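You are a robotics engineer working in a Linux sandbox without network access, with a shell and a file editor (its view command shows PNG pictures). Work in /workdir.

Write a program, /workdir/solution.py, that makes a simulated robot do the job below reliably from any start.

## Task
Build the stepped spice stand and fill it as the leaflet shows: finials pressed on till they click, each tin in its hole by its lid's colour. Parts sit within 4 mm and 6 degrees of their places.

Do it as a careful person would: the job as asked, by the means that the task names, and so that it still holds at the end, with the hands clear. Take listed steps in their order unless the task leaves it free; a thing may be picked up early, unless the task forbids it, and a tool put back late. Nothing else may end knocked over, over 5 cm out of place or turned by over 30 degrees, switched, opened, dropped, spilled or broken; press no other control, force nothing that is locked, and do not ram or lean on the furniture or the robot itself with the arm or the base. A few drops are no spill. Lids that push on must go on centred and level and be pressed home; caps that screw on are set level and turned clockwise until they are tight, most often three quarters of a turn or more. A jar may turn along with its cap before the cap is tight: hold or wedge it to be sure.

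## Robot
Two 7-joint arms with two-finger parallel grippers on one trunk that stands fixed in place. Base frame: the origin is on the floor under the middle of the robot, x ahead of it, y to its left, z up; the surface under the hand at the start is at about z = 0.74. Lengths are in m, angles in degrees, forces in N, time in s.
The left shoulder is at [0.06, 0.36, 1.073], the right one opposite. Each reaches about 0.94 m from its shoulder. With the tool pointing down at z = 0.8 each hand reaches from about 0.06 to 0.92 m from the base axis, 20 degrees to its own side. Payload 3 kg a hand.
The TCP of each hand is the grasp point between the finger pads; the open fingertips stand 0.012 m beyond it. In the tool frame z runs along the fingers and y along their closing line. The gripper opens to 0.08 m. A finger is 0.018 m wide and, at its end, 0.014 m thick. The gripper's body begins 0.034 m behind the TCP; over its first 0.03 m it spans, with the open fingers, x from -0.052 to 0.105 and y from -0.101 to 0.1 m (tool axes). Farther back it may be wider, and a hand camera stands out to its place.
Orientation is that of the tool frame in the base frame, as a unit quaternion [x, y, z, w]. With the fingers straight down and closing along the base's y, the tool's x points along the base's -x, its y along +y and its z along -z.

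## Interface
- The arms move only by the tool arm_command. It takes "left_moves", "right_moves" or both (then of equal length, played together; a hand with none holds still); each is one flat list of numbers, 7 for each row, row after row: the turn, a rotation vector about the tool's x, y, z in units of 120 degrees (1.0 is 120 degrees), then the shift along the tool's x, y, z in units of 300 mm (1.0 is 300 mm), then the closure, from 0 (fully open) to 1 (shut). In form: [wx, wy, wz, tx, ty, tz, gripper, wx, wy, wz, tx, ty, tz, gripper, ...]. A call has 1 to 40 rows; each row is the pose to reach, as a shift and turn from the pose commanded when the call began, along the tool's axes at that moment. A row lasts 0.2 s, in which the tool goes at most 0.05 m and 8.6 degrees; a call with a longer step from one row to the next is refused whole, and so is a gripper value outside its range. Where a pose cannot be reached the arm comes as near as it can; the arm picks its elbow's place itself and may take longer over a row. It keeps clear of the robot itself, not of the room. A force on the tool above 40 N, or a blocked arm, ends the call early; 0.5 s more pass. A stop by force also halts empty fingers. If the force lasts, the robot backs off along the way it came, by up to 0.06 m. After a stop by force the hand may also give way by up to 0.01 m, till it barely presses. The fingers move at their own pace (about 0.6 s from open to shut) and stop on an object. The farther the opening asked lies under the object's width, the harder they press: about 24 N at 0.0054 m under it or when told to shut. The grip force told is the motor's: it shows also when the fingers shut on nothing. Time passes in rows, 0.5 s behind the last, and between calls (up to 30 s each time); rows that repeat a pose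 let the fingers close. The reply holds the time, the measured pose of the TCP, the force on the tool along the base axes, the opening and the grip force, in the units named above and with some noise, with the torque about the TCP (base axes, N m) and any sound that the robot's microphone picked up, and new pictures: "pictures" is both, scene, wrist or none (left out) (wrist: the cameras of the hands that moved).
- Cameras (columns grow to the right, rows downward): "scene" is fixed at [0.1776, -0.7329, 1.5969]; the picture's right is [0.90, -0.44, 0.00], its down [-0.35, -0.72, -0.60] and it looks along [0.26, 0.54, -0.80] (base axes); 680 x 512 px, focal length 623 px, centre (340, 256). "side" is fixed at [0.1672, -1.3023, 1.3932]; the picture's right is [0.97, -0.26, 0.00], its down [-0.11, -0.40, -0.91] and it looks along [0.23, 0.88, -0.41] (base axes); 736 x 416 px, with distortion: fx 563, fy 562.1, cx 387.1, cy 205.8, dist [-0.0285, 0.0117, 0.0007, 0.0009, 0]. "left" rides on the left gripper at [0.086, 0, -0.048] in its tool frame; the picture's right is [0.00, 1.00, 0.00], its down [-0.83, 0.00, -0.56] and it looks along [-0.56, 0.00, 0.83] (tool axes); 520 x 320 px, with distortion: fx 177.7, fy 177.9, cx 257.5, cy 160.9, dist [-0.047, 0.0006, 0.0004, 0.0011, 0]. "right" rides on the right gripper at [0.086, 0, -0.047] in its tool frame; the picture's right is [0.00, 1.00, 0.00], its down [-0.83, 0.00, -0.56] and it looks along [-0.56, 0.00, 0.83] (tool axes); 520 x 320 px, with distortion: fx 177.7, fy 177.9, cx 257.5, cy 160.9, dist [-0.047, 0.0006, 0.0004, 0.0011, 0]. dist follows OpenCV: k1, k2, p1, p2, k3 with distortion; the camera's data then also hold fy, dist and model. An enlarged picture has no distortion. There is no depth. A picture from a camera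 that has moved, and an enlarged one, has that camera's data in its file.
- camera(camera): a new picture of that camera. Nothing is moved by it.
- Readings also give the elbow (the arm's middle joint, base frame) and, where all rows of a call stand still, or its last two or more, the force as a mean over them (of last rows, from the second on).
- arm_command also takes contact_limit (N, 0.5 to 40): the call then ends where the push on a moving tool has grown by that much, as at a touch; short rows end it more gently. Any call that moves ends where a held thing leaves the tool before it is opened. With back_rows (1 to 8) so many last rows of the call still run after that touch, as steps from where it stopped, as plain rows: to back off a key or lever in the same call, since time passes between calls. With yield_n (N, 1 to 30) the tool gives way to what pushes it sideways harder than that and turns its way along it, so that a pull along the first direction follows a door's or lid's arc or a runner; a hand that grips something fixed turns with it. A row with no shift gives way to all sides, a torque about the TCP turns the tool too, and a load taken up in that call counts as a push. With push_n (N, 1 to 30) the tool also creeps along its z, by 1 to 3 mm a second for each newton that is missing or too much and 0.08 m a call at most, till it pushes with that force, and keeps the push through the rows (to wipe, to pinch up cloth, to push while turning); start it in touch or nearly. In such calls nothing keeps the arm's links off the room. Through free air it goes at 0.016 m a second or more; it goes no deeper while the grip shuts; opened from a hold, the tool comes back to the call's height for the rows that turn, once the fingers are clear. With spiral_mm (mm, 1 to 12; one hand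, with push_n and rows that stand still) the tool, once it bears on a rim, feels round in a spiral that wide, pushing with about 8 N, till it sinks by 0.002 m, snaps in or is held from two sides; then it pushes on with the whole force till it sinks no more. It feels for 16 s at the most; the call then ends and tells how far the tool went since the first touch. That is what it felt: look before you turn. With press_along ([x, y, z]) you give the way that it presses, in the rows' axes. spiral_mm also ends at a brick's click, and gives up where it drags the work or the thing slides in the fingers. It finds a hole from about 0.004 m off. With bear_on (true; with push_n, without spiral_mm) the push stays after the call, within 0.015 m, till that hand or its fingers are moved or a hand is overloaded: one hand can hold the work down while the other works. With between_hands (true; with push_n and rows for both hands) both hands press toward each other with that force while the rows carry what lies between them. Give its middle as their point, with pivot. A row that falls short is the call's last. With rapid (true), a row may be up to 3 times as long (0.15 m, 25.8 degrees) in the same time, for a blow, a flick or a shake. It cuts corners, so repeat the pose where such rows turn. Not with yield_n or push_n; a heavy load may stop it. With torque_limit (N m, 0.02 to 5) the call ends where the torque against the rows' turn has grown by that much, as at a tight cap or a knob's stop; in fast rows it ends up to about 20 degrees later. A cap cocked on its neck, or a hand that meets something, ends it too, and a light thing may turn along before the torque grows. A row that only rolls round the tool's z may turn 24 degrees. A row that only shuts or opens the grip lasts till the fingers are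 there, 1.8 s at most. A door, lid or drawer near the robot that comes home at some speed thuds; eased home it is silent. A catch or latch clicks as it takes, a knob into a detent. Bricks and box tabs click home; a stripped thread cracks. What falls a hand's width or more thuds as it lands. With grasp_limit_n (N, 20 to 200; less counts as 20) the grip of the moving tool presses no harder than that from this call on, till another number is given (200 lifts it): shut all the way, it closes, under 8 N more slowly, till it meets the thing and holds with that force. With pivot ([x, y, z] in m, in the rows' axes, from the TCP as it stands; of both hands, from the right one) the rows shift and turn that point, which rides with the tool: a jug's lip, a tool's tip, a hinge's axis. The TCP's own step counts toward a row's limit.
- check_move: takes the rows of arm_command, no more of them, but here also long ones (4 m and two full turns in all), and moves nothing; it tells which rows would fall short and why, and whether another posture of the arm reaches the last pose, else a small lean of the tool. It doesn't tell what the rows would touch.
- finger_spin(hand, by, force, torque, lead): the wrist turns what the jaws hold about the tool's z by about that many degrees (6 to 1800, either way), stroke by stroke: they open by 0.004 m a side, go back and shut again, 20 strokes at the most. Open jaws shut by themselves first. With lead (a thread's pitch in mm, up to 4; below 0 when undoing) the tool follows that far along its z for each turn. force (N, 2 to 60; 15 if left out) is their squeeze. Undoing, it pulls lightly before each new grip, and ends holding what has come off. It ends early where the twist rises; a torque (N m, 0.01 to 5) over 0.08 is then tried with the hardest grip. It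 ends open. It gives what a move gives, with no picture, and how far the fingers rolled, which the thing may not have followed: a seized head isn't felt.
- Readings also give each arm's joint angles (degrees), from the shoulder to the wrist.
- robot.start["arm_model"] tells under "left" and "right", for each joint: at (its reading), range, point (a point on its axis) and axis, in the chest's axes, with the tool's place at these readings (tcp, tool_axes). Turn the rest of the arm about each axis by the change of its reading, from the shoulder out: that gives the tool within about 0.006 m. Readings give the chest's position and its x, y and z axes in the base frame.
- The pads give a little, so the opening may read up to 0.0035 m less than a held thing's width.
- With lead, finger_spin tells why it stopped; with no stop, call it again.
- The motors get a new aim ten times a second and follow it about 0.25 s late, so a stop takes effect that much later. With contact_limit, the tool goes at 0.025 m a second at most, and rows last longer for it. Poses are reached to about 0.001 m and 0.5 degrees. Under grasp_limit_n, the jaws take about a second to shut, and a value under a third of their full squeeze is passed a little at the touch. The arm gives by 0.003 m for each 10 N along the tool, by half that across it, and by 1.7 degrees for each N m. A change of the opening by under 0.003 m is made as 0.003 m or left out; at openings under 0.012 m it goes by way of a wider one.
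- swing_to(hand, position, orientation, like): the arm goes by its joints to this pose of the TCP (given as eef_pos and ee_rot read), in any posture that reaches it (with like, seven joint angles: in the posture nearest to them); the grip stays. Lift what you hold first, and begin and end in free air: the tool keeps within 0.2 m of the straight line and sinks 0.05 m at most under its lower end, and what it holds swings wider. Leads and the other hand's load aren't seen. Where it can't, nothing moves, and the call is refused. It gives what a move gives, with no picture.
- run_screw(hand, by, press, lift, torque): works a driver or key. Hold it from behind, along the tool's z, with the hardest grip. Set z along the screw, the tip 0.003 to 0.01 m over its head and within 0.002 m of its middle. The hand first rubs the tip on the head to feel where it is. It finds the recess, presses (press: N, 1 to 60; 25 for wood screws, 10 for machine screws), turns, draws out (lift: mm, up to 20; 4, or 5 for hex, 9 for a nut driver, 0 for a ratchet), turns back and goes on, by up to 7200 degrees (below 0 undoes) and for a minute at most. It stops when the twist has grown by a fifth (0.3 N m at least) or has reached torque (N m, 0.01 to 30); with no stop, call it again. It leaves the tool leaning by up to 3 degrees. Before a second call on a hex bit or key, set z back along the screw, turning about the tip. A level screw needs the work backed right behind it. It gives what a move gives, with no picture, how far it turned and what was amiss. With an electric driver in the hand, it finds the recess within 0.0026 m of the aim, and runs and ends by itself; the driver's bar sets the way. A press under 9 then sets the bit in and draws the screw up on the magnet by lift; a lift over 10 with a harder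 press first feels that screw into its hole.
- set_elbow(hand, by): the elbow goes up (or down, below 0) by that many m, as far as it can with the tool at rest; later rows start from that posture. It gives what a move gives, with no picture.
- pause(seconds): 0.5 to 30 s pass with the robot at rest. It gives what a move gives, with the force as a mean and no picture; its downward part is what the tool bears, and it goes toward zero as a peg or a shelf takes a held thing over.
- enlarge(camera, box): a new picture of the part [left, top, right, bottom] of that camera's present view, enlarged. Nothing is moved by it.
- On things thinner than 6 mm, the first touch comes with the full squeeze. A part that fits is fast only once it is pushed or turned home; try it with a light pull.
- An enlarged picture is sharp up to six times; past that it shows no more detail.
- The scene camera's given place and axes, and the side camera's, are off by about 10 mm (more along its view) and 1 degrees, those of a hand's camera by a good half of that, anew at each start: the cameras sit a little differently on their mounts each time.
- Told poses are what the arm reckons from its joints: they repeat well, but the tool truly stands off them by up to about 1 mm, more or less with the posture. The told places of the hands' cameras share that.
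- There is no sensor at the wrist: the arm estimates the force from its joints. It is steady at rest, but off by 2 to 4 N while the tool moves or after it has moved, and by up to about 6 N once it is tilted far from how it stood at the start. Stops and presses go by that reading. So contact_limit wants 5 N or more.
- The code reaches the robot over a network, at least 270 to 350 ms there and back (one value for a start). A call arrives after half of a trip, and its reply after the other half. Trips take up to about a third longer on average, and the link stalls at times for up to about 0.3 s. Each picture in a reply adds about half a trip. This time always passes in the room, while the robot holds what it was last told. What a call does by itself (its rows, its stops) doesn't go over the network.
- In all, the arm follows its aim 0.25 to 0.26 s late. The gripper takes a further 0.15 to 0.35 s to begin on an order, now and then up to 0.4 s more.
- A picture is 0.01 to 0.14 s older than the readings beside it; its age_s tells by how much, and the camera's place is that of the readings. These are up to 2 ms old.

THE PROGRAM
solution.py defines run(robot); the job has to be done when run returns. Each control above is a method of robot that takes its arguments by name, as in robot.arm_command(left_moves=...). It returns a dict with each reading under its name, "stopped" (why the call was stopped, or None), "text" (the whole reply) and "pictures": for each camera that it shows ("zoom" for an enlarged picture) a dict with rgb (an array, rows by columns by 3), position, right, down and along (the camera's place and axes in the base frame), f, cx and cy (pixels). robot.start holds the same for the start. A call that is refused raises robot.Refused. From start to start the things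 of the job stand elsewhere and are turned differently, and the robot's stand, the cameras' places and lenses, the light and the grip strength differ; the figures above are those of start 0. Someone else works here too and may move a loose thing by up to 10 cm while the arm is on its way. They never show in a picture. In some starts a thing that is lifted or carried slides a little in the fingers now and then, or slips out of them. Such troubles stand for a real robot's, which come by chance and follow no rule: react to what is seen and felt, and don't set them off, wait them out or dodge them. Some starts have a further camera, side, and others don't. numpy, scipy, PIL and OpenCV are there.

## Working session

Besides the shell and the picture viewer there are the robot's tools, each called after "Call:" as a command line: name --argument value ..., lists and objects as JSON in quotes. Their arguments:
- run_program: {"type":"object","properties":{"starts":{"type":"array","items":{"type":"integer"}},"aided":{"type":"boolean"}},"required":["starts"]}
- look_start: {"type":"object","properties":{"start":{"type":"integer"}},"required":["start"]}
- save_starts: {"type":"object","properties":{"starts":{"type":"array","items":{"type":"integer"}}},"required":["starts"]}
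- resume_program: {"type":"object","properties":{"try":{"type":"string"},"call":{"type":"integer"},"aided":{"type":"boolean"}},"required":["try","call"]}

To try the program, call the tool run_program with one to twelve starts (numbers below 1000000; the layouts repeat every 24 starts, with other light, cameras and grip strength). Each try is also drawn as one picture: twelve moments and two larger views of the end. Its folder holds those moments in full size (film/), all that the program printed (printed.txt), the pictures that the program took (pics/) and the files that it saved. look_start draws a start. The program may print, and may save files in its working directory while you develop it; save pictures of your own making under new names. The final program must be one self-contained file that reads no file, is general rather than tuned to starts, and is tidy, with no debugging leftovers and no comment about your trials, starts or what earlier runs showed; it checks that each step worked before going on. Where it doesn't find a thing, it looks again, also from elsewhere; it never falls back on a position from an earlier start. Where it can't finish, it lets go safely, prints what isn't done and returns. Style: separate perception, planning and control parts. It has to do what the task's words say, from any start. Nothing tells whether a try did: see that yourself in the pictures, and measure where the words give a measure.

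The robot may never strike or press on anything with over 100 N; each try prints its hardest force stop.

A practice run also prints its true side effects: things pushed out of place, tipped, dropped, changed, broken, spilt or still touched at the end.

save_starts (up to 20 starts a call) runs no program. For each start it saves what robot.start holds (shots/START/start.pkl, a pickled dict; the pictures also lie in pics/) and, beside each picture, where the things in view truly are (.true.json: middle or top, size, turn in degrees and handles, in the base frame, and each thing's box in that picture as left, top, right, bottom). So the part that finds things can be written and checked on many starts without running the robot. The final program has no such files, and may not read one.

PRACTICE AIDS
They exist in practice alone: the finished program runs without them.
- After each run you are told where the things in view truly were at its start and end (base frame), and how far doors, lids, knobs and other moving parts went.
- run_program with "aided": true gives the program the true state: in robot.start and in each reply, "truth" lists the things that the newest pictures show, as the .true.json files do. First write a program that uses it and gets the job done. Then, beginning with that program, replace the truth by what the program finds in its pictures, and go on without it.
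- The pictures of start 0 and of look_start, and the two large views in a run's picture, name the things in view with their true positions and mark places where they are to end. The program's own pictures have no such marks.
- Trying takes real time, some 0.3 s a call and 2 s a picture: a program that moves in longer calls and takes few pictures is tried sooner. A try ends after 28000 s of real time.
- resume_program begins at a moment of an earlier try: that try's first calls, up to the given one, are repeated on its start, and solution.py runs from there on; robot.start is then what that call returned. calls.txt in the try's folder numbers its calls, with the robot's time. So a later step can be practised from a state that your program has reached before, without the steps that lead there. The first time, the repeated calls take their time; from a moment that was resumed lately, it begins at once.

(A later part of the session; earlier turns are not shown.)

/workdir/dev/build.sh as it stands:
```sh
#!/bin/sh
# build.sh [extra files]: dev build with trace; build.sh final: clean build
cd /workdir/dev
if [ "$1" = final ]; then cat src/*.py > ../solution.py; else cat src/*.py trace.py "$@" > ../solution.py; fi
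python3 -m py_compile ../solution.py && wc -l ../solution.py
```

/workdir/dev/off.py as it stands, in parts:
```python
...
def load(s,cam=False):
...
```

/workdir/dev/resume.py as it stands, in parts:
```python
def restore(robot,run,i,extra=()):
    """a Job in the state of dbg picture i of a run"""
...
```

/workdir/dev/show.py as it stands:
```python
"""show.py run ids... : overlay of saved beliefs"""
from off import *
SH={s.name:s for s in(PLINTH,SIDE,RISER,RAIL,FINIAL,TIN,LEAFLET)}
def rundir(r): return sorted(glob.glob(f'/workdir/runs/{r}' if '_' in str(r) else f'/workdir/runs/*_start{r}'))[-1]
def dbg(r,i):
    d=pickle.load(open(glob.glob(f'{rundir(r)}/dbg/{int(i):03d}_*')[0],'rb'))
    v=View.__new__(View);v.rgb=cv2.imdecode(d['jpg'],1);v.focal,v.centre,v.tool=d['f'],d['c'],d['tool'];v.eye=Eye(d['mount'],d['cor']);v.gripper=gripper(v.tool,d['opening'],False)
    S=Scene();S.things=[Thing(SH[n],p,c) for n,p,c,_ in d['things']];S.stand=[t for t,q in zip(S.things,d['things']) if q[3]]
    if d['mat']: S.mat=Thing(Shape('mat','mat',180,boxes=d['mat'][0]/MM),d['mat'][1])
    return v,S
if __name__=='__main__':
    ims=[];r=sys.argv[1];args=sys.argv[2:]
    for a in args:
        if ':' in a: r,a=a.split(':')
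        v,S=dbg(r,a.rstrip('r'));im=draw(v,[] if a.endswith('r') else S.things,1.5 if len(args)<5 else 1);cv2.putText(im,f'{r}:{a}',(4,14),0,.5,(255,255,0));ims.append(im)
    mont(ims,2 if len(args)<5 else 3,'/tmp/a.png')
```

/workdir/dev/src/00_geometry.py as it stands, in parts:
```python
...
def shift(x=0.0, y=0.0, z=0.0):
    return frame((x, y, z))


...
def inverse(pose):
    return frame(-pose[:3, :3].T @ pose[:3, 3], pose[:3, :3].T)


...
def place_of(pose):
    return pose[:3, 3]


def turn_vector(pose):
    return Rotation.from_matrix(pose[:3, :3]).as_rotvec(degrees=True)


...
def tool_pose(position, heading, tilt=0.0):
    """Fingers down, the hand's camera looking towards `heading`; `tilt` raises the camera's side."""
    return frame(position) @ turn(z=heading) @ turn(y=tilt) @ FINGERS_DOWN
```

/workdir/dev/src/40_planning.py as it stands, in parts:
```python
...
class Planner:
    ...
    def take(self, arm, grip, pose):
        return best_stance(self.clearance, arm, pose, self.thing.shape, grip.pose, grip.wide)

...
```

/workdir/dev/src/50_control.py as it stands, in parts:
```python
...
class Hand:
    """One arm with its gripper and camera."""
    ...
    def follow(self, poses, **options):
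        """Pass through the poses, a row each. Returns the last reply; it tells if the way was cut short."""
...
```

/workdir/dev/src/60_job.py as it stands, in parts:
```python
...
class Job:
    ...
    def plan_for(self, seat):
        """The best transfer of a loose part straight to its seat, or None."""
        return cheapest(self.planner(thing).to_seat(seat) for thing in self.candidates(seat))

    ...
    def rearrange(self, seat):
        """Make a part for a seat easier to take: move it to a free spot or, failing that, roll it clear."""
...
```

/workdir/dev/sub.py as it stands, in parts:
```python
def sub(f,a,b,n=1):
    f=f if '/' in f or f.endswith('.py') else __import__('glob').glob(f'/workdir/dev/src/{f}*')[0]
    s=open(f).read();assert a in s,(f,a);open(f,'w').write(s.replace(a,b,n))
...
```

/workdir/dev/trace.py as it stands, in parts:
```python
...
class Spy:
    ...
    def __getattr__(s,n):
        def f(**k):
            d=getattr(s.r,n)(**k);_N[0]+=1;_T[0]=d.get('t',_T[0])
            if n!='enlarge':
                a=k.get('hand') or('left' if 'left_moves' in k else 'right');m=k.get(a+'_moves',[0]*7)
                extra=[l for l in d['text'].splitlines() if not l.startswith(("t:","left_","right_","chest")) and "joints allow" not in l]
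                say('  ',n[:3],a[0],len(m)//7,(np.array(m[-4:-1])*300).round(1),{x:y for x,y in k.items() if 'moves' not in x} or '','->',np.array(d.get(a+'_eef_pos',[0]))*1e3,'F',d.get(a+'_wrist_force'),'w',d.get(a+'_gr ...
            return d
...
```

```bash
cd /workdir; W=260 dev/tr 29 | sed -n '/brown tin/,$p' | head -70; cat runs/021_start29/printed.txt
```

```text
 386.6 c200 TAKE brown tin left 4.7 [0. 0. 65.] at [470.95 287.7 757.52] lean 90 89 -92
 402.4 c205 TOOK brown tin moved [0.1 -0.37 -0.3 0.13 0.19 -0.] cr 0.85 [0.36 -0.38 4.14] #80
 418.1 c210 SETDOWN
 418.1 c210 TAKE brown tin left 1.4 [0. 0. 59.] at [464.53 200.21 793.] lean 0 -62 -92
 426.8 c214 TOOK brown tin moved [-1.06 1.43 -1.25 -0.02 0. -0.] cr 0.78 [0.32 -0.31 4.35] #81
 430.9 c216 sight brown tin slid [-0.74 0.34 0.34 0.12 0.08 0.] stand [-0.06 -1.43 -0.61 0.02] goal [-0.16 -1.49 -0.58 0.02] off [-0.23 1.68 63.72 0.21 0.17 0.] cr 0.82 0.86 #82
 433.4 c218 sight brown tin slid [0.09 0.01 -0.04 -0.05 0.13 -0.] stand [0.38 -0.11 -0.43 0.04] goal [0.35 0.24 -0.39 0.04] off [-0.41 0.91 44.07 0.3 0.13 -0.] cr 0.71 0.85 #83
 439.4 c219 INSERTED brown tin [-0.07 0.2 1.63 0.26 0.02 -0.]
 443.2 c222 SEATED brown tin True [-0.24 0.07 -0.03 0.36 -0.19 -0.] 0.89 #84 cpu 77
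 443.2 c222 TAKE red tin left 3.7 [0. 0. 65.] at [553.59 291.82 757.34] lean 90 88 -62
 459.8 c227 TOOK red tin moved [-0.14 -0.46 -0.34 0.09 0.57 -0.] cr 0.89 [0.98 -0.2 4.3] #85
 461.7 c228 TROUBLE set_down the red tin slipped out of the fingers
 471.2 c234 INSPECT [0.55 0.29] gone [] new [('red tin', [553.0, 315.0, 758.0], 90)] missing {} #87
 471.2 c234 TAKE red tin left 4.5 [0. 0. 65.] at [552.77 315.12 757.59] lean 90 90 -62
 486.5 c238 TOOK red tin moved [0.02 -0.66 -0.51 0.07 0.37 -0.] cr 0.87 [1.02 -0.2 4.29] #90
 501.0 c243 SETDOWN
 501.0 c243 TAKE red tin left 2.0 [0. 0. 59.] at [544.1 197.27 792.9] lean 0 -62 -92
 510.0 c247 TOOK red tin moved [-0.17 1.49 -1.31 0.03 -0.18 -0.06] cr 0.87 [0.93 -0.16 4.51] #91
 514.5 c249 sight red tin slid [-0.42 0.37 -0.15 -0. -0.16 0.] stand [0.32 0.36 -0.08 0.1] goal [0.3 0.25 -0.08 0.1] off [0.09 -0.62 64.04 -0.16 0.35 -0.] cr 0.87 0.93 #92
 517.1 c251 sight red tin slid [-0.1 -0. 0.17 -0.08 0.23 0.] stand [-0.24 -0.11 -0.23 0.04] goal [-0.28 0.02 -0.22 0.04] off [0.37 0.97 44.27 0.47 0.02 -0.] cr 0.78 0.85 #93
 523.2 c252 INSERTED red tin [0.11 -0.06 1.37 0.05 0.12 -0.]
 526.9 c255 SEATED red tin True [-0.44 0.22 0.03 0.54 -0.21 -0.] 0.91 #94 cpu 82
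 526.9 c255 TAKE teal tin left 1.6 [0. 0. 59.] at [683.74 120.38 791.89] lean 0 -60 -92
 538.0 c259 TOOK teal tin moved [0.53 -0.17 -0.94 0.12 0.3 0.11] cr 0.83 [-0.72 -0.12 4.67] #95
 542.7 c261 sight teal tin slid [-0.26 0.31 -0.53 0.33 0.4 -0.] stand [-0.17 0.48 0.05 0.06] goal [-0.05 0.31 0.07 0.06] off [-0.62 0.38 64.4 0.52 0.25 -0.] cr 0.85 0.91 #96
 545.1 c263 sight teal tin slid [0.17 0.03 -0.1 -0.04 0.12 0.] stand [0.2 -0.32 -0.16 0.05] goal [0.23 -0.16 -0.16 0.05] off [0.06 0.99 44.29 0.37 -0.21 -0.] cr 0.75 0.9 #97
 552.6 c265 INSERTED teal tin [0.34 -1.49 0.62 -0.14 0.06 -0.]
 556.3 c268 SEATED teal tin True [0.12 0.33 -0.08 0.49 -0.23 -0.] 0.89 #98 cpu 83
 556.3 c268 TAKE blue tin left 1.5 [0. 0. 59.] at [390.12 202.63 792.45] lean 0 -75 -107
 567.8 c272 TOOK blue tin moved [0.32 0.27 -0.8 -0.14 -0. -0.01] cr 0.84 [-0.15 0.38 4.58] #99
 572.9 c274 sight blue tin slid [-0.25 0.32 1.51 0.44 -0. -0.01] stand [-0.15 -0.03 -0.14 0.08] goal [0.1 -0.28 -0.09 0.08] off [-0.35 0.35 62.59 0.16 0.32 0.] cr 0.79 0.82 #100
 575.5 c276 sight blue tin slid [-0.57 0.08 0.52 0.25 0.53 -0.] stand [0.15 0.28 -0.14 -0.02] goal [0.16 0.16 -0.1 -0.02] off [-0.19 0.33 43.86 0.59 0.01 0.] cr 0.8 0.82 #101
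 583.4 c278 INSERTED blue tin [0.42 -0.43 0.81 0.06 0.05 0.]
 587.3 c281 SEATED blue tin True [-0.09 -0.64 0.59 0.53 0.36 -0.] 0.21 #102 cpu 84
 587.3 c281 TAKE orange tin left 3.0 [0. 0. 77.] at [541.34 112.15 792.08] lean 0 -75 -32
 603.0 c285 TOOK orange tin moved [0.09 -0.18 -0.44 0.07 0.18 0.12] cr 0.84 [0.56 -0.54 4.69] #103
 607.1 c287 sight orange tin slid [1.22 0.38 -1.97 0.66 -0.82 0.01] stand [-0.26 0.44 0.19 -0.18] goal [0.02 0.47 0.42 -0.18] off [-1.33 -0.37 65.79 -1.15 -0.38 0.] cr 0.79 0.7 #104
 609.9 c289 sight orange tin slid [-2.08 0.09 2. 0.07 1.05 0.] stand [0.04 0.09 0.3 0.02] goal [0.03 0.11 0.45 0.02] off [1.06 -0.33 41.79 0.39 0.87 -0.] cr 0.84 0.69 #105
 615.5 c290 INSERTED orange tin [0.31 0.33 4.18 -0.01 0.16 -0.]
 619.1 c293 SEATED orange tin True [0.83 0.57 -0.2 0.19 -0.25 -0.] 0.85 #106 cpu 86
 619.1 c293 TAKE yellow tin left 5.2 [0. 0. 77.] at [683.87 196.68 791.94] lean 0 -60 -47
 632.1 c297 TOOK yellow tin moved [0.51 -0.38 -0.53 -0.06 0.19 0.01] cr 0.89 [0.2 -1.13 4.91] #107
 636.9 c299 sight yellow tin slid [-0.28 0.3 0.22 0.31 0.1 -0.] stand [0.32 0.3 0.19 0.01] goal [0.3 0.21 0.14 0.01] off [-0.65 -0.39 63.52 0.02 0.23 -0.] cr 0.83 0.7 #108
 640.0 c301 sight yellow tin slid [0.01 0.11 -0.02 0.09 0.04 -0.] stand [0.09 -0.21 -0.04 -0.04] goal [0.13 -0.11 -0.07 -0.04] off [-0.24 0.26 44.22 0.02 0.31 -0.] cr 0.82 0.67 #109
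 645.2 c302 INSERTED yellow tin [-0.05 0.19 12.44 0.04 0.28 -0.]
 648.9 c305 SEATED yellow tin True [-0.23 0.49 -0.08 0.46 0. -0.] 0.84 #110 cpu 89
 648.9 c305 TAKE black tin left 4.6 [0. 0. 77.] at [372.03 133.51 791.86] lean 0 -90 -137
 661.2 c309 TOOK black tin moved [0.38 -0.5 -0.6 -0.03 0.04 0.02] cr 0.8 [0.01 -0.03 4.41] #111
 665.1 c311 sight black tin slid [-1.27 0.39 0.2 0.07 0.46 -0.] stand [0.15 0.17 -0.39 0.35] goal [0.13 -0.64 -0.36 0.35] off [-1.16 0.72 63.81 0.65 -0.22 -0.] cr 0.83 0.63 #112
 668.7 c313 sight black tin slid [0.51 -0.03 -0.44 0. -0.29 0.] stand [-0.1 0.13 0.15 -0.03] goal [0.26 0.31 0.16 -0.03] off [-0.3 0.54 44.85 -0. 0.21 -0.] cr 0.79 0.68 #113
 673.9 c314 INSERTED black tin [0.55 -0.53 12.16 -0.12 0.14 -0.]
 677.5 c317 SEATED black tin True [0.36 0.71 -0.51 0.7 -0.76 -0.] 0.88 #114 cpu 92
 677.5 c317 TAKE white tin left 5.4 [0. 0. 77.] at [617.51 189.91 791.74] lean 0 -75 -137
 690.1 c321 TOOK white tin moved [0.95 -0.46 -0.25 -0.08 0.04 0.05] cr 0.79 [0.04 -0.11 5.23] #115
 695.2 c323 sight white tin slid [-0.5 0.28 0.75 0.23 -0.17 -0.] stand [0.37 0.29 0.14 -0.18] goal [-0.09 0.23 0.16 -0.18] off [-0.66 -0.68 63.79 -0.06 0.27 -0.] cr 0.7 0.55 #116
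 698.1 c325 sight white tin slid [-0.15 0.07 -0.04 0.19 0.11 -0.] stand [-0.13 0.25 -0.33 0.02] goal [0.12 0.24 -0.33 0.02] off [-0.39 0.18 44.45 0.18 0.36 0.] cr 0.65 0.55 #117
 720.2 c328 FELT white tin [0.74 -1.31 41.84 -0.34 -0.25 -0.] -> [1.39 -2.85 39.15 -0.6 -1.09 0.]
 721.9 c330 sight white tin slid [0.12 -0.03 0.06 -0.16 -0.12 -0.] stand [0.28 -0.51 0.25 0.19] goal [0.27 -0.68 0.25 0.19] off [-0.85 -0.92 60.03 -0.11 0.15 -0.] cr 0.68 0.6 #118
 724.6 c332 sight white tin slid [-0.06 -0.04 -0.1 -0.13 0.08 0.] stand [0.05 0.25 -0.06 -0.1] goal [0.06 0.32 -0.08 -0.1] off [-0.11 0.09 43.83 0.18 -0.09 0.] cr 0.64 0.6 #119
 729.6 c333 INSERTED white tin [-0.27 0.49 11.6 0.13 -0.19 0.]
 733.0 c336 SEATED white tin True [-0.04 1.73 0.37 0.63 -0.72 -0.] 0.74 #120 cpu 96
 733.0 c336 TAKE purple tin left 5.1 [0. 0. 77.] at [460.59 120.5 791.88] lean 0 -75 -137
 744.8 c340 TOOK purple tin moved [0.5 0.03 -0.36 0.07 0.14 0.03] cr 0.8 [0.39 0.38 4.47] #121
 749.5 c342 sight purple tin slid [-0.85 0.37 3.56 -0.21 0.23 0.] stand [0.5 0.18 0.13 -0.22] goal [-0.16 0.33 0.14 -0.22] off [-0.73 -1.06 60.23 0.07 -0.05 -0.] cr 0.81 0.53 #122
 752.1 c344 sight purple tin slid [-0.08 -0.03 0.06 0.06 0.07 0.] stand [-0. 0.11 0.06 0.01] goal [0.07 0.21 0.01 0.01] off [-0.3 -0.02 43.55 0.13 -0.08 -0.] cr 0.85 0.53 #123
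 757.6 c345 INSERTED purple tin [0.41 0.1 4.12 0.09 -0.2 -0.]
 761.3 c348 SEATED purple tin True [0.35 0.96 -0.8 0.79 -0.58 -0.] 0.93 #124 cpu 99
 767.2 c349 END 19
front rail: the holed rail slipped out of the fingers
red tin: the red tin slipped out of the fingers
the stand is built and filled
seated 19 t 767.2 cpu 99
```

```bash
cd /workdir; dev/tr 29 "TAKE blue tin" 22; cd dev; python3 show.py 29 100r 101r 102r 102
```

```text
 556.3 c268 TAKE blue tin left 1.5 [0. 0. 59.] at [390.12 202.63 792.45] lean 0 -75 -107
 561.2 c269 arm l 12 [336.3 -110.3 53.5] -> [390.8 202.7 863.] F [0.7, -0.4, 0.4] w 0.0482 0.1
 565.4 c271 arm l 11 [0.1 -0.4 52.3] {'contact_limit': 10} -> [390.3 202.7 811.1] F [1.8, 0.7, 1.4] w 0.0482 0.1
 567.8 c272 arm l 2 [0. 0. 0.] -> [390.2 202.8 810.6] F [1.9, 0.5, 0.8] w 0.0352 27.7
 567.8 c272 TOOK blue tin moved [0.32 0.27 -0.8 -0.14 -0. -0.01] cr 0.84 [-0.15 0.38 4.58] #99
 572.9 c273 arm l 20 [-402.1 -6.4 -119.1] -> [488.4 -187.1 929.1] F [1.9, -0.9, -0.1] w 0.035 27.2
 572.9 c274 sight blue tin slid [-0.25 0.32 1.51 0.44 -0. -0.01] stand [-0.15 -0.03 -0.14 0.08] goal [0.1 -0.28 -0.09 0.08] off [-0.35 0.35 62.59 0.16 0.32 0.] cr 0.79 0.82 #100
 575.5 c275 arm l 3 [-0. -0.2 18.6] -> [488.2 -187.2 910.7] F [0.3, 1.0, -0.1] w 0.035 28.1
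 575.5 c276 sight blue tin slid [-0.57 0.08 0.52 0.25 0.53 -0.] stand [0.15 0.28 -0.14 -0.02] goal [0.16 0.16 -0.1 -0.02] off [-0.19 0.33 43.86 0.59 0.01 0.] cr 0.8 0.82 #101
 581.7 c277 arm l 20 [1. -0.3 46.2] {'contact_limit': 7} -> [488.5 -186.8 867.7] F [0.6, 2.4, 5.8] w 0.035 27.6
 583.4 c278 arm l 1 [0. -0. 2.4] {'contact_limit': 7} -> [488.8 -187. 867.8] F [2.5, 0.6, 0.6] w 0.035 27.8 stopped in row 1 (left hand): LIM
 583.4 c278 INSERTED blue tin [0.42 -0.43 0.81 0.06 0.05 0.]
 585.2 c279 arm l 2 [0. 0. 0.] -> [487.5 -186.6 867.6] F [1.5, -1.4, 0.8] w 0.042 0.3
 587.3 c280 arm l 5 [-0.7 -0. -54.3] -> [487.8 -186.7 921.7] F [1.5, 0.2, -1.5] w 0.0421 0.1
 587.3 c281 SEATED blue tin True [-0.09 -0.64 0.59 0.53 0.36 -0.] 0.21 #102 cpu 84
 587.3 c281 TAKE orange tin left 3.0 [0. 0. 77.] at [541.34 112.15 792.08] lean 0 -75 -32
 597.2 c282 arm l 11 [302.1 -36.6 55.3] -> [540.5 112.2 861.8] F [1.0, -0.1, 1.2] w 0.0491 0.0
 600.6 c284 arm l 8 [-0.5 0.7 33.2] {'contact_limit': 10} -> [542.4 112.7 828.7] F [1.7, 0.9, 1.2] w 0.0491 0.1
 603.0 c285 arm l 2 [0. 0. 0.] -> [542.2 112.6 828.8] F [1.6, 0.8, 1.0] w 0.0353 27.6
 603.0 c285 TOOK orange tin moved [0.09 -0.18 -0.44 0.07 0.18 0.12] cr 0.84 [0.56 -0.54 4.69] #103
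 607.1 c286 arm l 15 [-61.7 -128.1 -83.1] -> [432.9 19.5 911.4] F [1.9, 0.6, 1.0] w 0.0353 28.2
 607.1 c287 sight orange tin slid [1.22 0.38 -1.97 0.66 -0.82 0.01] stand [-0.26 0.44 0.19 -0.18] goal [0.02 0.47 0.42 -0.18] off [-1.33 -0.37 65.79 -1.15 -0.38 0.] cr 0.79 0.7 #104
```

View /tmp/a.png

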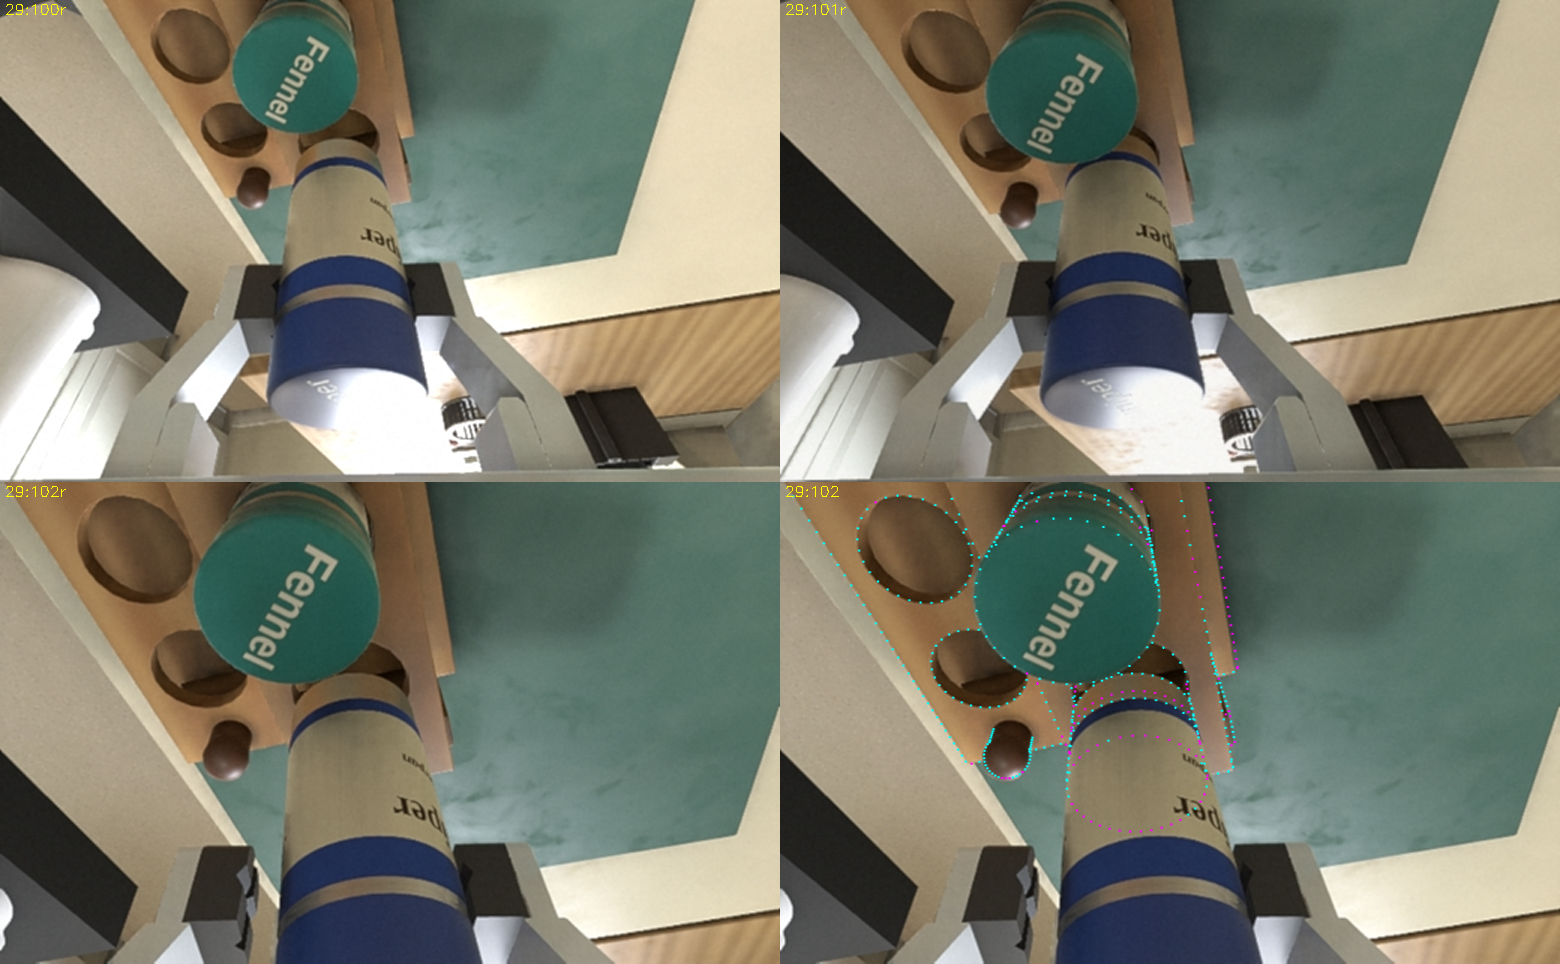

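```bash
cd /workdir; grep -h SEATED runs/01[6-9]_*/trace.txt runs/02*/trace.txt | sed -E 's/.*SEATED (.*) (True|False) .*\] ([0-9.]+) #.*/\1|\2|\3/' | awk -F'|' '{n=split($1,a," "); print a[n],$2,$3}' | sort -k1,1 -k2,2 -k3,3n | awk '{k=$1" "$2; c[k]++; if(c[k]<=8) s[k]=s[k]" "$3} END{for(k in c) print k,c[k],s[k]}'; W=250 dev/tr 30 | sed -n '/TAKE purple/,$p' | head -40
```

```text
side True 83  0.55 0.56 0.57 0.58 0.59 0.6 0.6 0.6
riser True 39  0.82 0.83 0.83 0.84 0.84 0.85 0.85 0.86
finial False 1  0.33
tin True 276  0.21 0.6 0.61 0.61 0.61 0.64 0.66 0.66
rail False 1  0.14
finial True 218  0.54 0.55 0.55 0.59 0.6 0.6 0.6 0.61
rail True 77  0.85 0.89 0.9 0.9 0.9 0.9 0.91 0.91
 653.5 c298 TAKE purple tin left 4.4 [0. 0. 77.] at [382.11 58.33 792.31] lean 0 -90 -136
 666.5 c302 TOOK purple tin moved [0.55 -0.32 -0.67 -0.13 -0.01 0.02] cr 0.75 [0.34 0.4 4.01] #107
 668.3 c303 TROUBLE insert the purple tin slipped out of the fingers
 677.9 c309 INSPECT [0.38 0.06] gone [] new [('purple tin', [329.0, 55.0, 770.0], 90)] missing {} #109
 677.9 c309 TAKE purple tin left 5.1 [-9. 0. 65.] at [328.74 55.4 769.73] lean 90 -176 -91
 702.6 c314 TOOK purple tin moved [0.03 -0.43 -0.24 -0.04 0.31 0.] cr 0.83 [0.41 0.52 4.1] #112
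 716.8 c319 SETDOWN
 716.8 c319 TAKE purple tin left 5.3 [0. 0. 77.] at [370.1 50.77 792.11] lean 0 -91 -136
 720.6 c320 TROUBLE take the left hand didn't get through: out of reach
 721.8 c321 TROUBLE inspect the left hand didn't get through: out of reach
 723.1 c322 TROUBLE inspect the left hand didn't get through: out of reach
 724.4 c323 TROUBLE inspect the left hand didn't get through: out of reach
 725.6 c324 TROUBLE inspect the left hand didn't get through: out of reach
 727.0 c325 TROUBLE inspect the left hand didn't get through: out of reach
 728.2 c326 TROUBLE inspect the left hand didn't get through: out of reach
 738.8 c334 END 18
```

```bash
cd /workdir; W=250 dev/tr 30 "TAKE purple" 40 | grep -v sight; ls runs/021_start30
```

```text
 653.5 c298 TAKE purple tin left 4.4 [0. 0. 77.] at [382.11 58.33 792.31] lean 0 -90 -136
 660.5 c299 arm l 11 [226.8 -150. 29.9] -> [382. 58.7 862.2] F [-2.1, 0.7, -1.2] w 0.0483 0.0
 664.1 c301 arm l 8 [-0.5 0.7 33.7] {'contact_limit': 10} -> [382.7 57.6 828.3] F [-0.4, -0.5, 0.7] w 0.0483 0.0
 666.5 c302 arm l 2 [0. 0. 0.] -> [382.8 57.6 828.6] F [-0.3, -0.4, 0.8] w 0.0354 22.6
 666.5 c302 TOOK purple tin moved [0.55 -0.32 -0.67 -0.13 -0.01 0.02] cr 0.75 [0.34 0.4 4.01] #107
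 668.3 c303 arm l 19 [-316.3 -61.3 -85.1] -> [382.9 57.4 944.2] F [-0.7, 0.0, 0.3] w 0.0 17.8 stopped in row 4 (left hand): the held thing left the tool
 668.3 c303 TROUBLE insert the purple tin slipped out of the fingers
 672.2 c304 arm l 14 [-89.6 -32.9 -116.5] -> [350.1 -33.1 1060.5] F [-0.7, 0.7, 0.0] w 0.0 17.5
 675.1 c306 arm l 5 [-114.1 90.5 -36.6] -> [470. 58.5 1059.5] F [-2.3, 0.2, 1.3] w 0.0 17.7
 677.9 c308 arm l 5 [114.3 89.6 36.6] -> [349.7 148.4 1060.2] F [-0.1, -0.7, 0.4] w 0.0 17.8
 677.9 c309 INSPECT [0.38 0.06] gone [] new [('purple tin', [329.0, 55.0, 770.0], 90)] missing {} #109
 677.9 c309 TAKE purple tin left 5.1 [-9. 0. 65.] at [328.74 55.4 769.73] lean 90 -176 -91
 692.4 c310 arm l 20 [-18.6 -63.6 158.4] -> [318.6 83.8 903.9] F [-2.3, -1.2, 0.6] w 0.0483 0.0
 696.2 c311 arm l 11 [-53.1 -26.3 71.] -> [303.4 53.1 818.1] F [0.5, -1.3, -0.7] w 0.0483 0.1
 699.9 c313 arm l 9 [-27.7 -0.1 28.4] {'contact_limit': 10} -> [304.4 53.4 778.1] F [0.3, 0.7, 0.4] w 0.0483 0.0
 702.6 c314 arm l 2 [0. 0. 0.] -> [304.4 53.5 778.3] F [-0.5, 0.6, 1.2] w 0.0354 23.2
 702.6 c314 TOOK purple tin moved [0.03 -0.43 -0.24 -0.04 0.31 0.] cr 0.83 [0.41 0.52 4.1] #112
 707.8 c315 arm l 20 [88.4 -2.2 5.4] -> [370.3 59.7 837.2] F [0.3, -1.5, 1.8] w 0.0354 22.9
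 709.0 c316 arm l 1 [0. 0. 0.] -> [370.2 59.8 837.3] F [0.2, -1.4, 1.8] w 0.0354 23.4
 712.4 c317 arm l 13 [21.4 -0. 21.2] {'contact_limit': 7} -> [370.3 59.8 817.1] F [0.7, -0.6, 2.0] w 0.0354 22.8 stopped in row 12 (left hand): LIM
 714.7 c318 arm l 2 [0. 0. 0.] -> [370.4 60.3 817.1] F [-0.3, -0.9, 1.8] w 0.0425 0.0
 716.8 c319 arm l 5 [-35.4 0. -35.4] -> [369.9 60.8 867.5] F [-0.2, 0.0, 0.9] w 0.0425 0.1
 716.8 c319 SETDOWN
 716.8 c319 TAKE purple tin left 5.3 [0. 0. 77.] at [370.1 50.77 792.11] lean 0 -91 -136
 720.6 c320 arm l 8 [-3.2 0.4 10.7] -> [369.1 52.9 860.9] F [0.2, -0.9, -1.3] w 0.0486 0.1 left hand out of reach, approached as far as the arm can: row 7 (row 7: joint 5, 6 at its end (1 is at the shoulder); short by 0.003 m and 8.0 degrees)
 720.6 c320 TROUBLE take the left hand didn't get through: out of reach
 721.8 c321 arm l 14 [-116.4 -29.9 -185.9] -> [368.8 52.9 861.9] F [-0.2, -2.3, 0.5] w 0.0486 0.0 left hand out of reach, approached as far as the arm can: row 1 (row 1: joint 5, 6 at its end (1 is at the shoulder); short by 0.016 m and 7.0 degrees)
 721.8 c321 TROUBLE inspect the left hand didn't get through: out of reach
 723.1 c322 arm l 14 [-116. -30.8 -184.9] -> [368.4 52.5 862.8] F [-1.5, -0.8, 0.5] w 0.0486 0.2 left hand out of reach, approached as far as the arm can: row 1 (row 1: joint 5, 6 at its end (1 is at the shoulder); short by 0.016 m and 7.0 degrees)
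 723.1 c322 TROUBLE inspect the left hand didn't get through: out of reach
 724.4 c323 arm l 14 [-116.7 -31.6 -183.4] -> [368.4 51.8 862.7] F [-1.2, -0.7, 0.1] w 0.0486 0.1 left hand out of reach, approached as far as the arm can: row 1 (row 1: joint 5, 6, 7 at its end (1 is at the shoulder); short by 0.016 m and 7.0 degree
 724.4 c323 TROUBLE inspect the left hand didn't get through: out of reach
 725.6 c324 arm l 14 [-116.7 -32.8 -183.3] -> [368.2 51.7 863.8] F [-1.1, -0.5, 0.6] w 0.0486 0.1 left hand out of reach, approached as far as the arm can: row 1 (row 1: joint 5, 6, 7 at its end (1 is at the shoulder); short by 0.016 m and 7.0 degree
 725.6 c324 TROUBLE inspect the left hand didn't get through: out of reach
 727.0 c325 arm l 14 [-116.5 -32.3 -182.3] -> [368.2 51.7 863.7] F [-1.1, -0.5, 0.5] w 0.0486 0.0 left hand out of reach, approached as far as the arm can: row 1 (row 1: joint 5, 6, 7 at its end (1 is at the shoulder); short by 0.017 m and 7.0 degree
 727.0 c325 TROUBLE inspect the left hand didn't get through: out of reach
 728.2 c326 arm l 14 [-116.5 -32.8 -182.3] -> [368.2 51.7 863.7] F [-1.2, -0.6, 0.5] w 0.0486 0.1 left hand out of reach, approached as far as the arm can: row 1 (row 1: joint 5, 6, 7 at its end (1 is at the shoulder); short by 0.017 m and 7.0 degree
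 728.2 c326 TROUBLE inspect the left hand didn't get through: out of reach
 729.7 c327 arm l 14 [472.8 -3.3 -285.9] -> [365.2 101.5 883.1] F [-1.2, 1.3, 0.2] w 0.0486 0.0 left hand out of reach, approached as far as the arm can: row 2 (row 2: joint 5, 6, 7 at its end (1 is at the shoulder); short by 0.032 m and 5.0 degrees)
 731.0 c328 arm l 13 [421.5 68.7 -258.1] -> [364.6 121.1 889.8] F [-0.5, 1.0, -0.2] w 0.0486 0.2 left hand out of reach, approached as far as the arm can: row 1 (row 1: joint 5, 6, 7 at its end (1 is at the shoulder); short by 0.021 m and 3.0 degrees
calls.txt
dbg
film
film.png
pics
printed.txt
solution.py
trace.txt
```

```bash
cd /workdir; sed -n '305,335p' runs/021_start30/calls.txt | cut -c1-400; python3 - <<'E'
import pickle
s=pickle.load(open('shots/0/start.pkl','rb'))
import pprint
pprint.pprint(s['arm_model'],width=200)
print(s.keys())
E
grep -l "at its end" runs/01[6-9]*/trace.txt runs/02*/trace.txt
```

```text
305 672.8 s enlarge
306 675.1 s arm_command
307 675.7 s enlarge
308 677.9 s arm_command
309 678.4 s enlarge
310 692.4 s arm_command
311 696.2 s arm_command
312 696.7 s enlarge
313 699.9 s arm_command
314 702.6 s arm_command
315 707.8 s arm_command
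316 709.0 s arm_command
317 712.4 s arm_command
318 714.7 s arm_command
319 716.8 s arm_command
320 720.6 s arm_command
321 721.8 s arm_command
322 723.1 s arm_command
323 724.4 s arm_command
324 725.6 s arm_command
325 727.0 s arm_command
326 728.2 s arm_command
327 729.7 s arm_command
328 731.0 s arm_command
329 732.3 s arm_command
330 733.6 s arm_command
331 734.9 s arm_command
332 736.2 s arm_command
333 737.5 s arm_command
334 738.8 s arm_command
{'left': {'at': [4.86, 0.16, 0.12, 121.42, -0.01, 58.44, 4.99],
          'axis': [[0.0, 0.0, -1.0], [0.0848, 0.9964, 0.0], [-0.0028, 0.0002, -1.0], [0.0869, 0.9962, 0.0], [-0.8487, 0.0741, 0.5237], [0.087, 0.9962, 0.0001], [0.0003, -0.0001, 1.0]],
          'point': [[0.06, 0.36, 0.0], [0.06, 0.36, 0.0], [0.0609, 0.3599, 0.316], [0.1431, 0.3528, 0.3158], [0.512, 0.3206, 0.185], [0.512, 0.3206, 0.185], [0.5996, 0.3129, 0.0779]],
          'range': [[-164.0, 164.0], [-99.0, 99.0], [-164.0, 164.0], [6.0, 174.0], [-164.0, 164.0], [-33.0, 179.0], [-209.0, 119.0]],
          'slides': [False, False, False, False, False, False, False],
          'tcp': [0.5996, 0.3129, -0.0221],
          'tool_axes': [[-1.0, 0.0, 0.0003], [0.0, 1.0, 0.0001], [-0.0003, 0.0001, -1.0]]},
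 'right': {'at': [9.58, 7.36, 4.76, 108.79, -0.66, 63.94, 14.58],
           'axis': [[0.0, 0.0, 1.0], [-0.1664, 0.9861, 0.0], [0.1262, 0.0213, 0.9918], [-0.2471, 0.9689, 0.0106], [0.8688, 0.2264, -0.4403], [-0.252, 0.9677, 0.0003], [-0.0011, 0.0, -1.0]],
           'point': [[0.06, -0.36, 0.0], [0.06, -0.36, 0.0], [0.0999, -0.3533, 0.3134], [0.1792, -0.3329, 0.3029], [0.5482, -0.2378, 0.2079], [0.5482, -0.2378, 0.2079], [0.6332, -0.2156, 0.1008]],
           'range': [[-164.0, 164.0], [-99.0, 99.0], [-164.0, 164.0], [6.0, 174.0], [-164.0, 164.0], [-33.0, 179.0], [-209.0, 119.0]],
           'slides': [False, False, False, False, False, False, False],
           'tcp': [0.6331, -0.2156, 0.0008],
           'tool_axes': [[-1.0, -0.0003, 0.0011], [-0.0003, 1.0, 0.0], [-0.0011, 0.0, -1.0]]}}
dict_keys(['stopped', 'text', 't', 'left_eef_pos', 'left_ee_rot', 'left_wrist_force', 'left_wrist_torque', 'left_gripper_width', 'left_grip_force', 'left_joint angles', 'left_elbow', 'right_eef_pos', 'right_ee_rot', 'right_wrist_force', 'right_wrist_torque', 'right_gripper_width', 'right_grip_force', 'right_joint angles', 'right_elbow', 'chest position', 'chest axes', 'pictures', 'arm_model'])
runs/021_start30/trace.txt
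```

```bash
cd /workdir/dev; cat resume.py e5.py | head -60; cat sub.py; ls ../runs/021_start30/dbg | tail -12
```

```text
def restore(robot,run,i,extra=()):
    """a Job in the state of dbg picture i of a run"""
    import glob
    d=pickle.load(open(glob.glob(f'/workdir/runs/{run}/dbg/{i:03d}_*')[0],'rb'));st=int(run.split('start')[1].split('_')[0])
    s0=pickle.load(open(f'/workdir/shots/{st}/start.pkl','rb'));sp=Spy(robot);sp.start=s0;j=_J[0]=Job(sp)
    now=sp.pause(seconds=.5)
    for n,h in j.hands.items():
        h.read(now);h.aim=Aim(h.pose);h.closure=1-h.opening/.08
        if 'eyes' in d: h.eye.mount,h.eye.correction=d['eyes'][n]
        elif np.allclose(h.eye.mount,d['mount'],atol=1e-6): h.eye.correction=d['cor']
    j.out={n for n,h in j.hands.items() if abs(h.pose[1,3])<.5 or h.pose[2,3]<1.05}
    S=j.scene;S.things=[Thing(SH[n],p,c) for n,p,c,_ in d['things']];S.stand=[t for t in S.things if t.shape is PLINTH]
    S.mat=Thing(Shape('mat','mat',180,boxes=d['mat'][0]/MM),d['mat'][1]);j.seats=stand_seats(list(LIDS))
    for seat in j.seats:
        for t in S.loose(seat.shape):
            if norm(place_of(t.pose)-place_of(j.plinth.pose@seat.pose))<.004: seat.thing=t;S.stand.append(t)
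    return j


def run(robot):
    j=restore(robot,'011_start4',50);GRIPS[FINIAL][0]=Grip.at((0,0,18),0,18.9,6)
    H=lambda d:([l for l in d['text'].splitlines() if 'heard' in l or 'went' in l],bool(d['stopped']),d[hand.name+'_wrist_force'])
    for seat,off in zip(j.seats[5:9],((1.3,0),(-1.3,0),(0,2),(-2.5,0))):
        _S[0]=seat;plan=j.plan_for(seat);hand=j.take(plan);t=plan.thing
        hand.load.pose=inverse(hand.pose)@t.pose;print('inhand',tw(hand.load.pose)[:3],'z',t.pose[2,3],j.plinth.pose[2,3]);hand.load.pose[1,3]=0
        hand.look(close_ups([t],.012)[0]);snap('g')
        def at(h): return shift(z=h)@nearest_alike(seat.goal(j.plinth),FINIAL,plan.leave@hand.load.pose)@inverse(hand.load.pose)@shift(off[0]*MM,off[1]*MM)
        j.go(hand,at(.025));v=hand.look(close_ups([t,Thing(FINIAL,seat.goal(j.plinth))],.02)[0])
        fit([Group(j.scene.stand,(2,2,.3,.05,.05,.5))],[v],j.scene.things,2*MM);snap('a')
        hand.travel([at(.012)]);print(seat.name,off,_N[1],_off(j,seat,t)[:3])
        hand.look(close_ups([t],.012)[0]);snap('h')
        d=hand.creep([at(-.006)],1.5*MM,6);print('  creep',_off(j,seat,t)[:3],*H(d))
        if _off(j,seat,t)[2]>4: d=hand.feel_in(8);print('  felt',_off(j,seat,t)[:3],*H(d))
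        hand.look(close_ups([t],.012)[0]);snap('b')
        j.let_go(hand);j.seated(hand,seat,t);hand.set_opening(0)
        top=shift(z=.012+.0245)@nearest_alike(seat.goal(j.plinth),FINIAL,hand.pose@inverse(plan.grip.pose))@FINGERS_DOWN@shift(y=[0,.003,0,.003][j.seats.index(seat)-5])
        hand.travel([shift(z=.008)@top])
        for lim in(20,30):
            d=hand.creep([shift(z=-.02)@top],1.5*MM,lim);print('  press',tw(inverse(top)@hand.pose)[:3],*H(d),hand.opening)
        hand.closure=.7;hand.travel([shift(z=.02)@top]);j.seated(hand,seat,t);seat.thing=t;j.scene.stand.append(t)
def sub(f,a,b,n=1):
    f=f if '/' in f or f.endswith('.py') else __import__('glob').glob(f'/workdir/dev/src/{f}*')[0]
    s=open(f).read();assert a in s,(f,a);open(f,'w').write(s.replace(a,b,n))
def cut(f,a,b,new):
    """replace from a up to (not including) b"""
    f=f if '/' in f or f.endswith('.py') else __import__('glob').glob(f'/workdir/dev/src/{f}*')[0]
    s=open(f).read();i=s.index(a);j=s.index(b,i) if b else len(s);open(f,'w').write(s[:i]+new+s[j:])
108_trouble.pkl
109_inspect.pkl
110_inspect.pkl
111_inspect.pkl
112_take.pkl
113_trouble.pkl
114_trouble.pkl
115_trouble.pkl
116_trouble.pkl
117_trouble.pkl
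118_trouble.pkl
119_trouble.pkl
```

```bash
cd /workdir/dev; python3 - <<'E'
from sub import *
sub('trace.py',"d.get(a+'_grip_force'),*[","d.get(a+'_grip_force'),'q',[round(x) for x in d.get(a+'_joint angles',[])],*[")
sub('resume.py',"s0=pickle.load(open(f'/workdir/shots/{st}/start.pkl','rb'))","s0=pickle.load(open(f'/workdir/shots/{st}/start.pkl','rb'))")
E
cat > /tmp/x1.py <<'E'

def run(robot):
    j=restore(robot,'021_start30',111);Hand.ROWS=3
    seat=j.seats[-1]
    try:
        j.failed=[]
        j.rearrange(seat)
        plan=j.plan_for(seat);j.take(plan)
    except Trouble as e: print(e)
E
./build.sh resume.py /tmp/x1.py
```

```text
1856 ../solution.py
```

Call:
save_starts --starts '[30,29]'

```text
shots/30: start.pkl, pics/000_scene.true.json, pics/000_right.true.json, pics/000_left.true.json, pics/000_side.true.json
shots/29: start.pkl, pics/000_scene.true.json, pics/000_right.true.json, pics/000_left.true.json, pics/000_side.true.json
```

Call:
resume_program --try "021_start30" --call 309

```text
start 30: the program ran to its end; ended at 713 s after 21 calls; force stops 0; side effects: sr sumac is still touched; picture: runs/023_start30/film.png
truly, at the start (base frame, m): rack plinth middle [0.354, -0.156, 0.769], turned -91.0 degrees; stepped side middle [0.34, -0.356, 0.799], turned -91.0 degrees; stepped side middle [0.339, -0.406, 0.799], turned -91.0 degrees; riser block middle [0.524, -0.519, 0.769], turned 5.0 degrees; holed rail middle [0.487, -0.158, 0.756], turned -91.0 degrees; holed rail middle [0.573, -0.16, 0.756], turned -91.0 degrees; basil tin middle [0.509, 0.054, 0.792], turned -106.0 degrees; caraway tin middle [0.369, 0.144, 0.792], turned 152.0 degrees; chilli tin middle [0.432, 0.151, 0.792], turned -81.0 degrees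; fennel tin middle [0.583, 0.09, 0.792], turned 170.0 degrees; juniper tin middle [0.271, 0.155, 0.792], turned 110.0 degrees; mace tin middle [0.441, 0.056, 0.792], turned -72.0 degrees; mustard tin middle [0.615, 0.207, 0.758], turned 1.0 degrees; nigella tin middle [0.305, 0.058, 0.792], turned -89.0 degrees; sesame tin middle [0.538, 0.152, 0.792], turned -26.0 degrees; sumac tin middle [0.382, 0.059, 0.792], turned 107.0 degrees
truly, at the end (base frame, m): rack plinth middle [0.354, -0.157, 0.769], turned -91.0 degrees; stepped side middle [0.352, -0.294, 0.807], turned -91.0 degrees; stepped side middle [0.356, -0.02, 0.807], turned -91.0 degrees; riser block middle [0.385, -0.157, 0.789], turned 89.0 degrees; holed rail middle [0.386, -0.158, 0.841], turned 89.0 degrees; holed rail middle [0.323, -0.156, 0.806], turned -91.0 degrees; basil tin middle [0.388, -0.057, 0.847], turned -152.0 degrees; caraway tin middle [0.388, -0.108, 0.847], turned 106.0 degrees; chilli tin middle [0.387, -0.159, 0.847], turned -97.0 degrees; fennel tin middle [0.386, -0.21, 0.847], turned 155.0 degrees; juniper tin middle [0.385, -0.261, 0.847], turned 64.0 degrees; mace tin middle [0.324, -0.054, 0.812], turned 167.0 degrees; mustard tin middle [0.324, -0.105, 0.812], turned 170.0 degrees; nigella tin middle [0.324, -0.156, 0.812], turned -135.0 degrees; sesame tin middle [0.324, -0.206, 0.812], turned -87.0 degrees; sumac tin middle [0.352, 0.057, 0.831], turned 143.0 degrees
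the left hand didn't get through: out of reach
```

```bash
cd /workdir; cat runs/023_start30/trace.txt | sed -E 's/  +/ /g; s/F \[[^]]*\]//' | cut -c1-220
```

```text
 680.0 c1 pau r 1 [0 0 0] {'seconds': 0.5} -> [ 359.9 -560. 1079.2]  w 0.0422 0.0 q [107, 42, -145, 149, 24, 69, -55]
 680.0 c1 TAKE purple tin left 4.8 [-9. 0. 65.] at [328.74 55.4 769.73] lean 90 -176 -91
 685.1 c2 arm l 3 [-2. -6.7 16.7] -> [ 346.9 141.2 1043.4]  w 0.0483 0.1 q [14, -26, 19, 146, 16, 71, 10]
 686.6 c3 arm l 3 [-3.2 -9.7 25.1] -> [ 341.7 130.2 1019.2]  w 0.0483 0.1 q [18, -27, 20, 152, 14, 61, -4]
 688.1 c4 arm l 3 [-3.7 -9.9 25. ] -> [337. 120.6 994.3]  w 0.0483 0.0 q [22, -27, 20, 157, 11, 50, -18]
 689.5 c5 arm l 3 [ -4.9 -10.5 24.5] -> [331.4 110.8 970. ]  w 0.0483 0.1 q [25, -26, 21, 162, 6, 39, -29]
 691.0 c6 arm l 3 [ -7.2 -11. 23.7] -> [326.4 101. 944.9]  w 0.0483 0.0 q [25, -23, 24, 165, -3, 28, -38]
 692.5 c7 arm l 3 [-10.4 -10.8 22.6] -> [320.9 90.8 920.4]  w 0.0483 0.1 q [18, -20, 32, 167, -20, 19, -39]
 693.9 c8 arm l 3 [-14.2 -9.3 21.1] -> [316.3 80.1 895.8]  w 0.0483 0.2 q [-2, -17, 52, 166, -43, 12, -34]
 695.4 c9 arm l 3 [-17.9 -6.1 19.4] -> [312. 69.6 871.2]  w 0.0483 0.1 q [-23, -15, 75, 161, -74, 14, -20]
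 696.9 c10 arm l 3 [-20.8 -1.2 17.4] -> [307.4 59.8 846.9]  w 0.0483 0.0 q [-42, -17, 100, 157, -86, 20, -20]
 698.3 c11 arm l 3 [-22.2 1.8 19.2] -> [303.6 52.7 818.1]  w 0.0483 0.1 q [-48, -29, 112, 154, -90, 16, -19]
 699.4 c12 arm l 1 [0. 0. 0.] -> [303.7 53. 818.3]  w 0.0483 0.1 q [-48, -29, 111, 154, -90, 16, -19]
 701.5 c14 arm l 3 [-9.2 -0.6 9.6] {'contact_limit': 10} -> [303.8 53.5 804.6]  w 0.0483 0.0 q [-51, -32, 115, 152, -91, 14, -16]
 702.9 c15 arm l 3 [-9.5 -0. 9.5] {'contact_limit': 10} -> [304. 53.9 791.4]  w 0.0483 0.1 q [-53, -35, 117, 151, -93, 12, -11]
 704.4 c16 arm l 3 [-9.5 0. 9.5] {'contact_limit': 10} -> [303.9 53.7 778.2]  w 0.0483 0.0 q [-55, -38, 120, 149, -95, 11, -7]
 707.0 c17 arm l 2 [0. 0. 0.] -> [304. 53.7 778.3]  w 0.0354 23.1 q [-55, -38, 120, 149, -95, 11, -7]
 707.0 c17 TOOK purple tin moved [-0.21 -0.56 -0.23 -0.04 0.38 0. ] cr 0.82 [0.4 0.52 4.11] #1
 708.5 c18 arm l 3 [ 50.9 -0.1 -51. ] -> [304.1 54. 850. ]  w 0.0354 22.9 q [-39, -18, 100, 157, -86, 23, -29]
 710.0 c19 arm l 3 [ 8.9 -0.3 8.8] -> [316.5 54.3 849.9]  w 0.0354 23.0 q [-51, -15, 102, 154, -107, 11, 0]
 711.4 c20 arm l 3 [10. 1.9 7.2] -> [328.4 55.8 850.1]  w 0.0354 23.2 q [-86, -10, 132, 147, -141, 4, 44]
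 713.0 c21 arm l 3 [10.1 4.9 5.4] -> [335. 55.8 851.3]  w 0.0354 22.6 q [-117, -9, 163, 144, -164, 2, 77] left hand out of reach, approached as far as the arm can: row 3 (row 3: joint 3, 5 at its end (1 is at the shoulde
 713.0 c21 TROUBLE set_down the left hand didn't get through: out of reach
```

```bash
cd /workdir/dev; cat > /tmp/x1.py <<'E'

def run(robot):
    j=restore(robot,'021_start30',113);h=j.hands['left'];r=h.robot
    def rows(poses):
        steps=[inverse(h.aim.pose)@p for p in poses]
        return [float(n) for step in steps for n in (*turn_vector(step) / 120, *place_of(step) / 0.3, h.closure)]
    d=r.r.check_move(left_moves=rows([shift(z=.02*k)@h.pose for k in range(1,11)]));print(d['text']);print({k:v for k,v in d.items() if k!='text'})
    d=r.r.check_move(left_moves=rows([shift(z=.2)@h.pose,tool_pose((.4,.3,1.1),0)]));print(d['text'])
    for k in range(6):
        h.follow([shift(z=.02*k)@h.pose for k in range(1,3)])
    p=tool_pose((.45,.3,1.12),0)
    d=r.swing_to(hand='left',position=place_of(p).tolist(),orientation=Rotation.from_matrix(p[:3,:3]).as_quat().tolist(),like=r.start['left_joint angles']);print(d['text'])
E
./build.sh resume.py /tmp/x1.py
```

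```text
1859 ../solution.py
```

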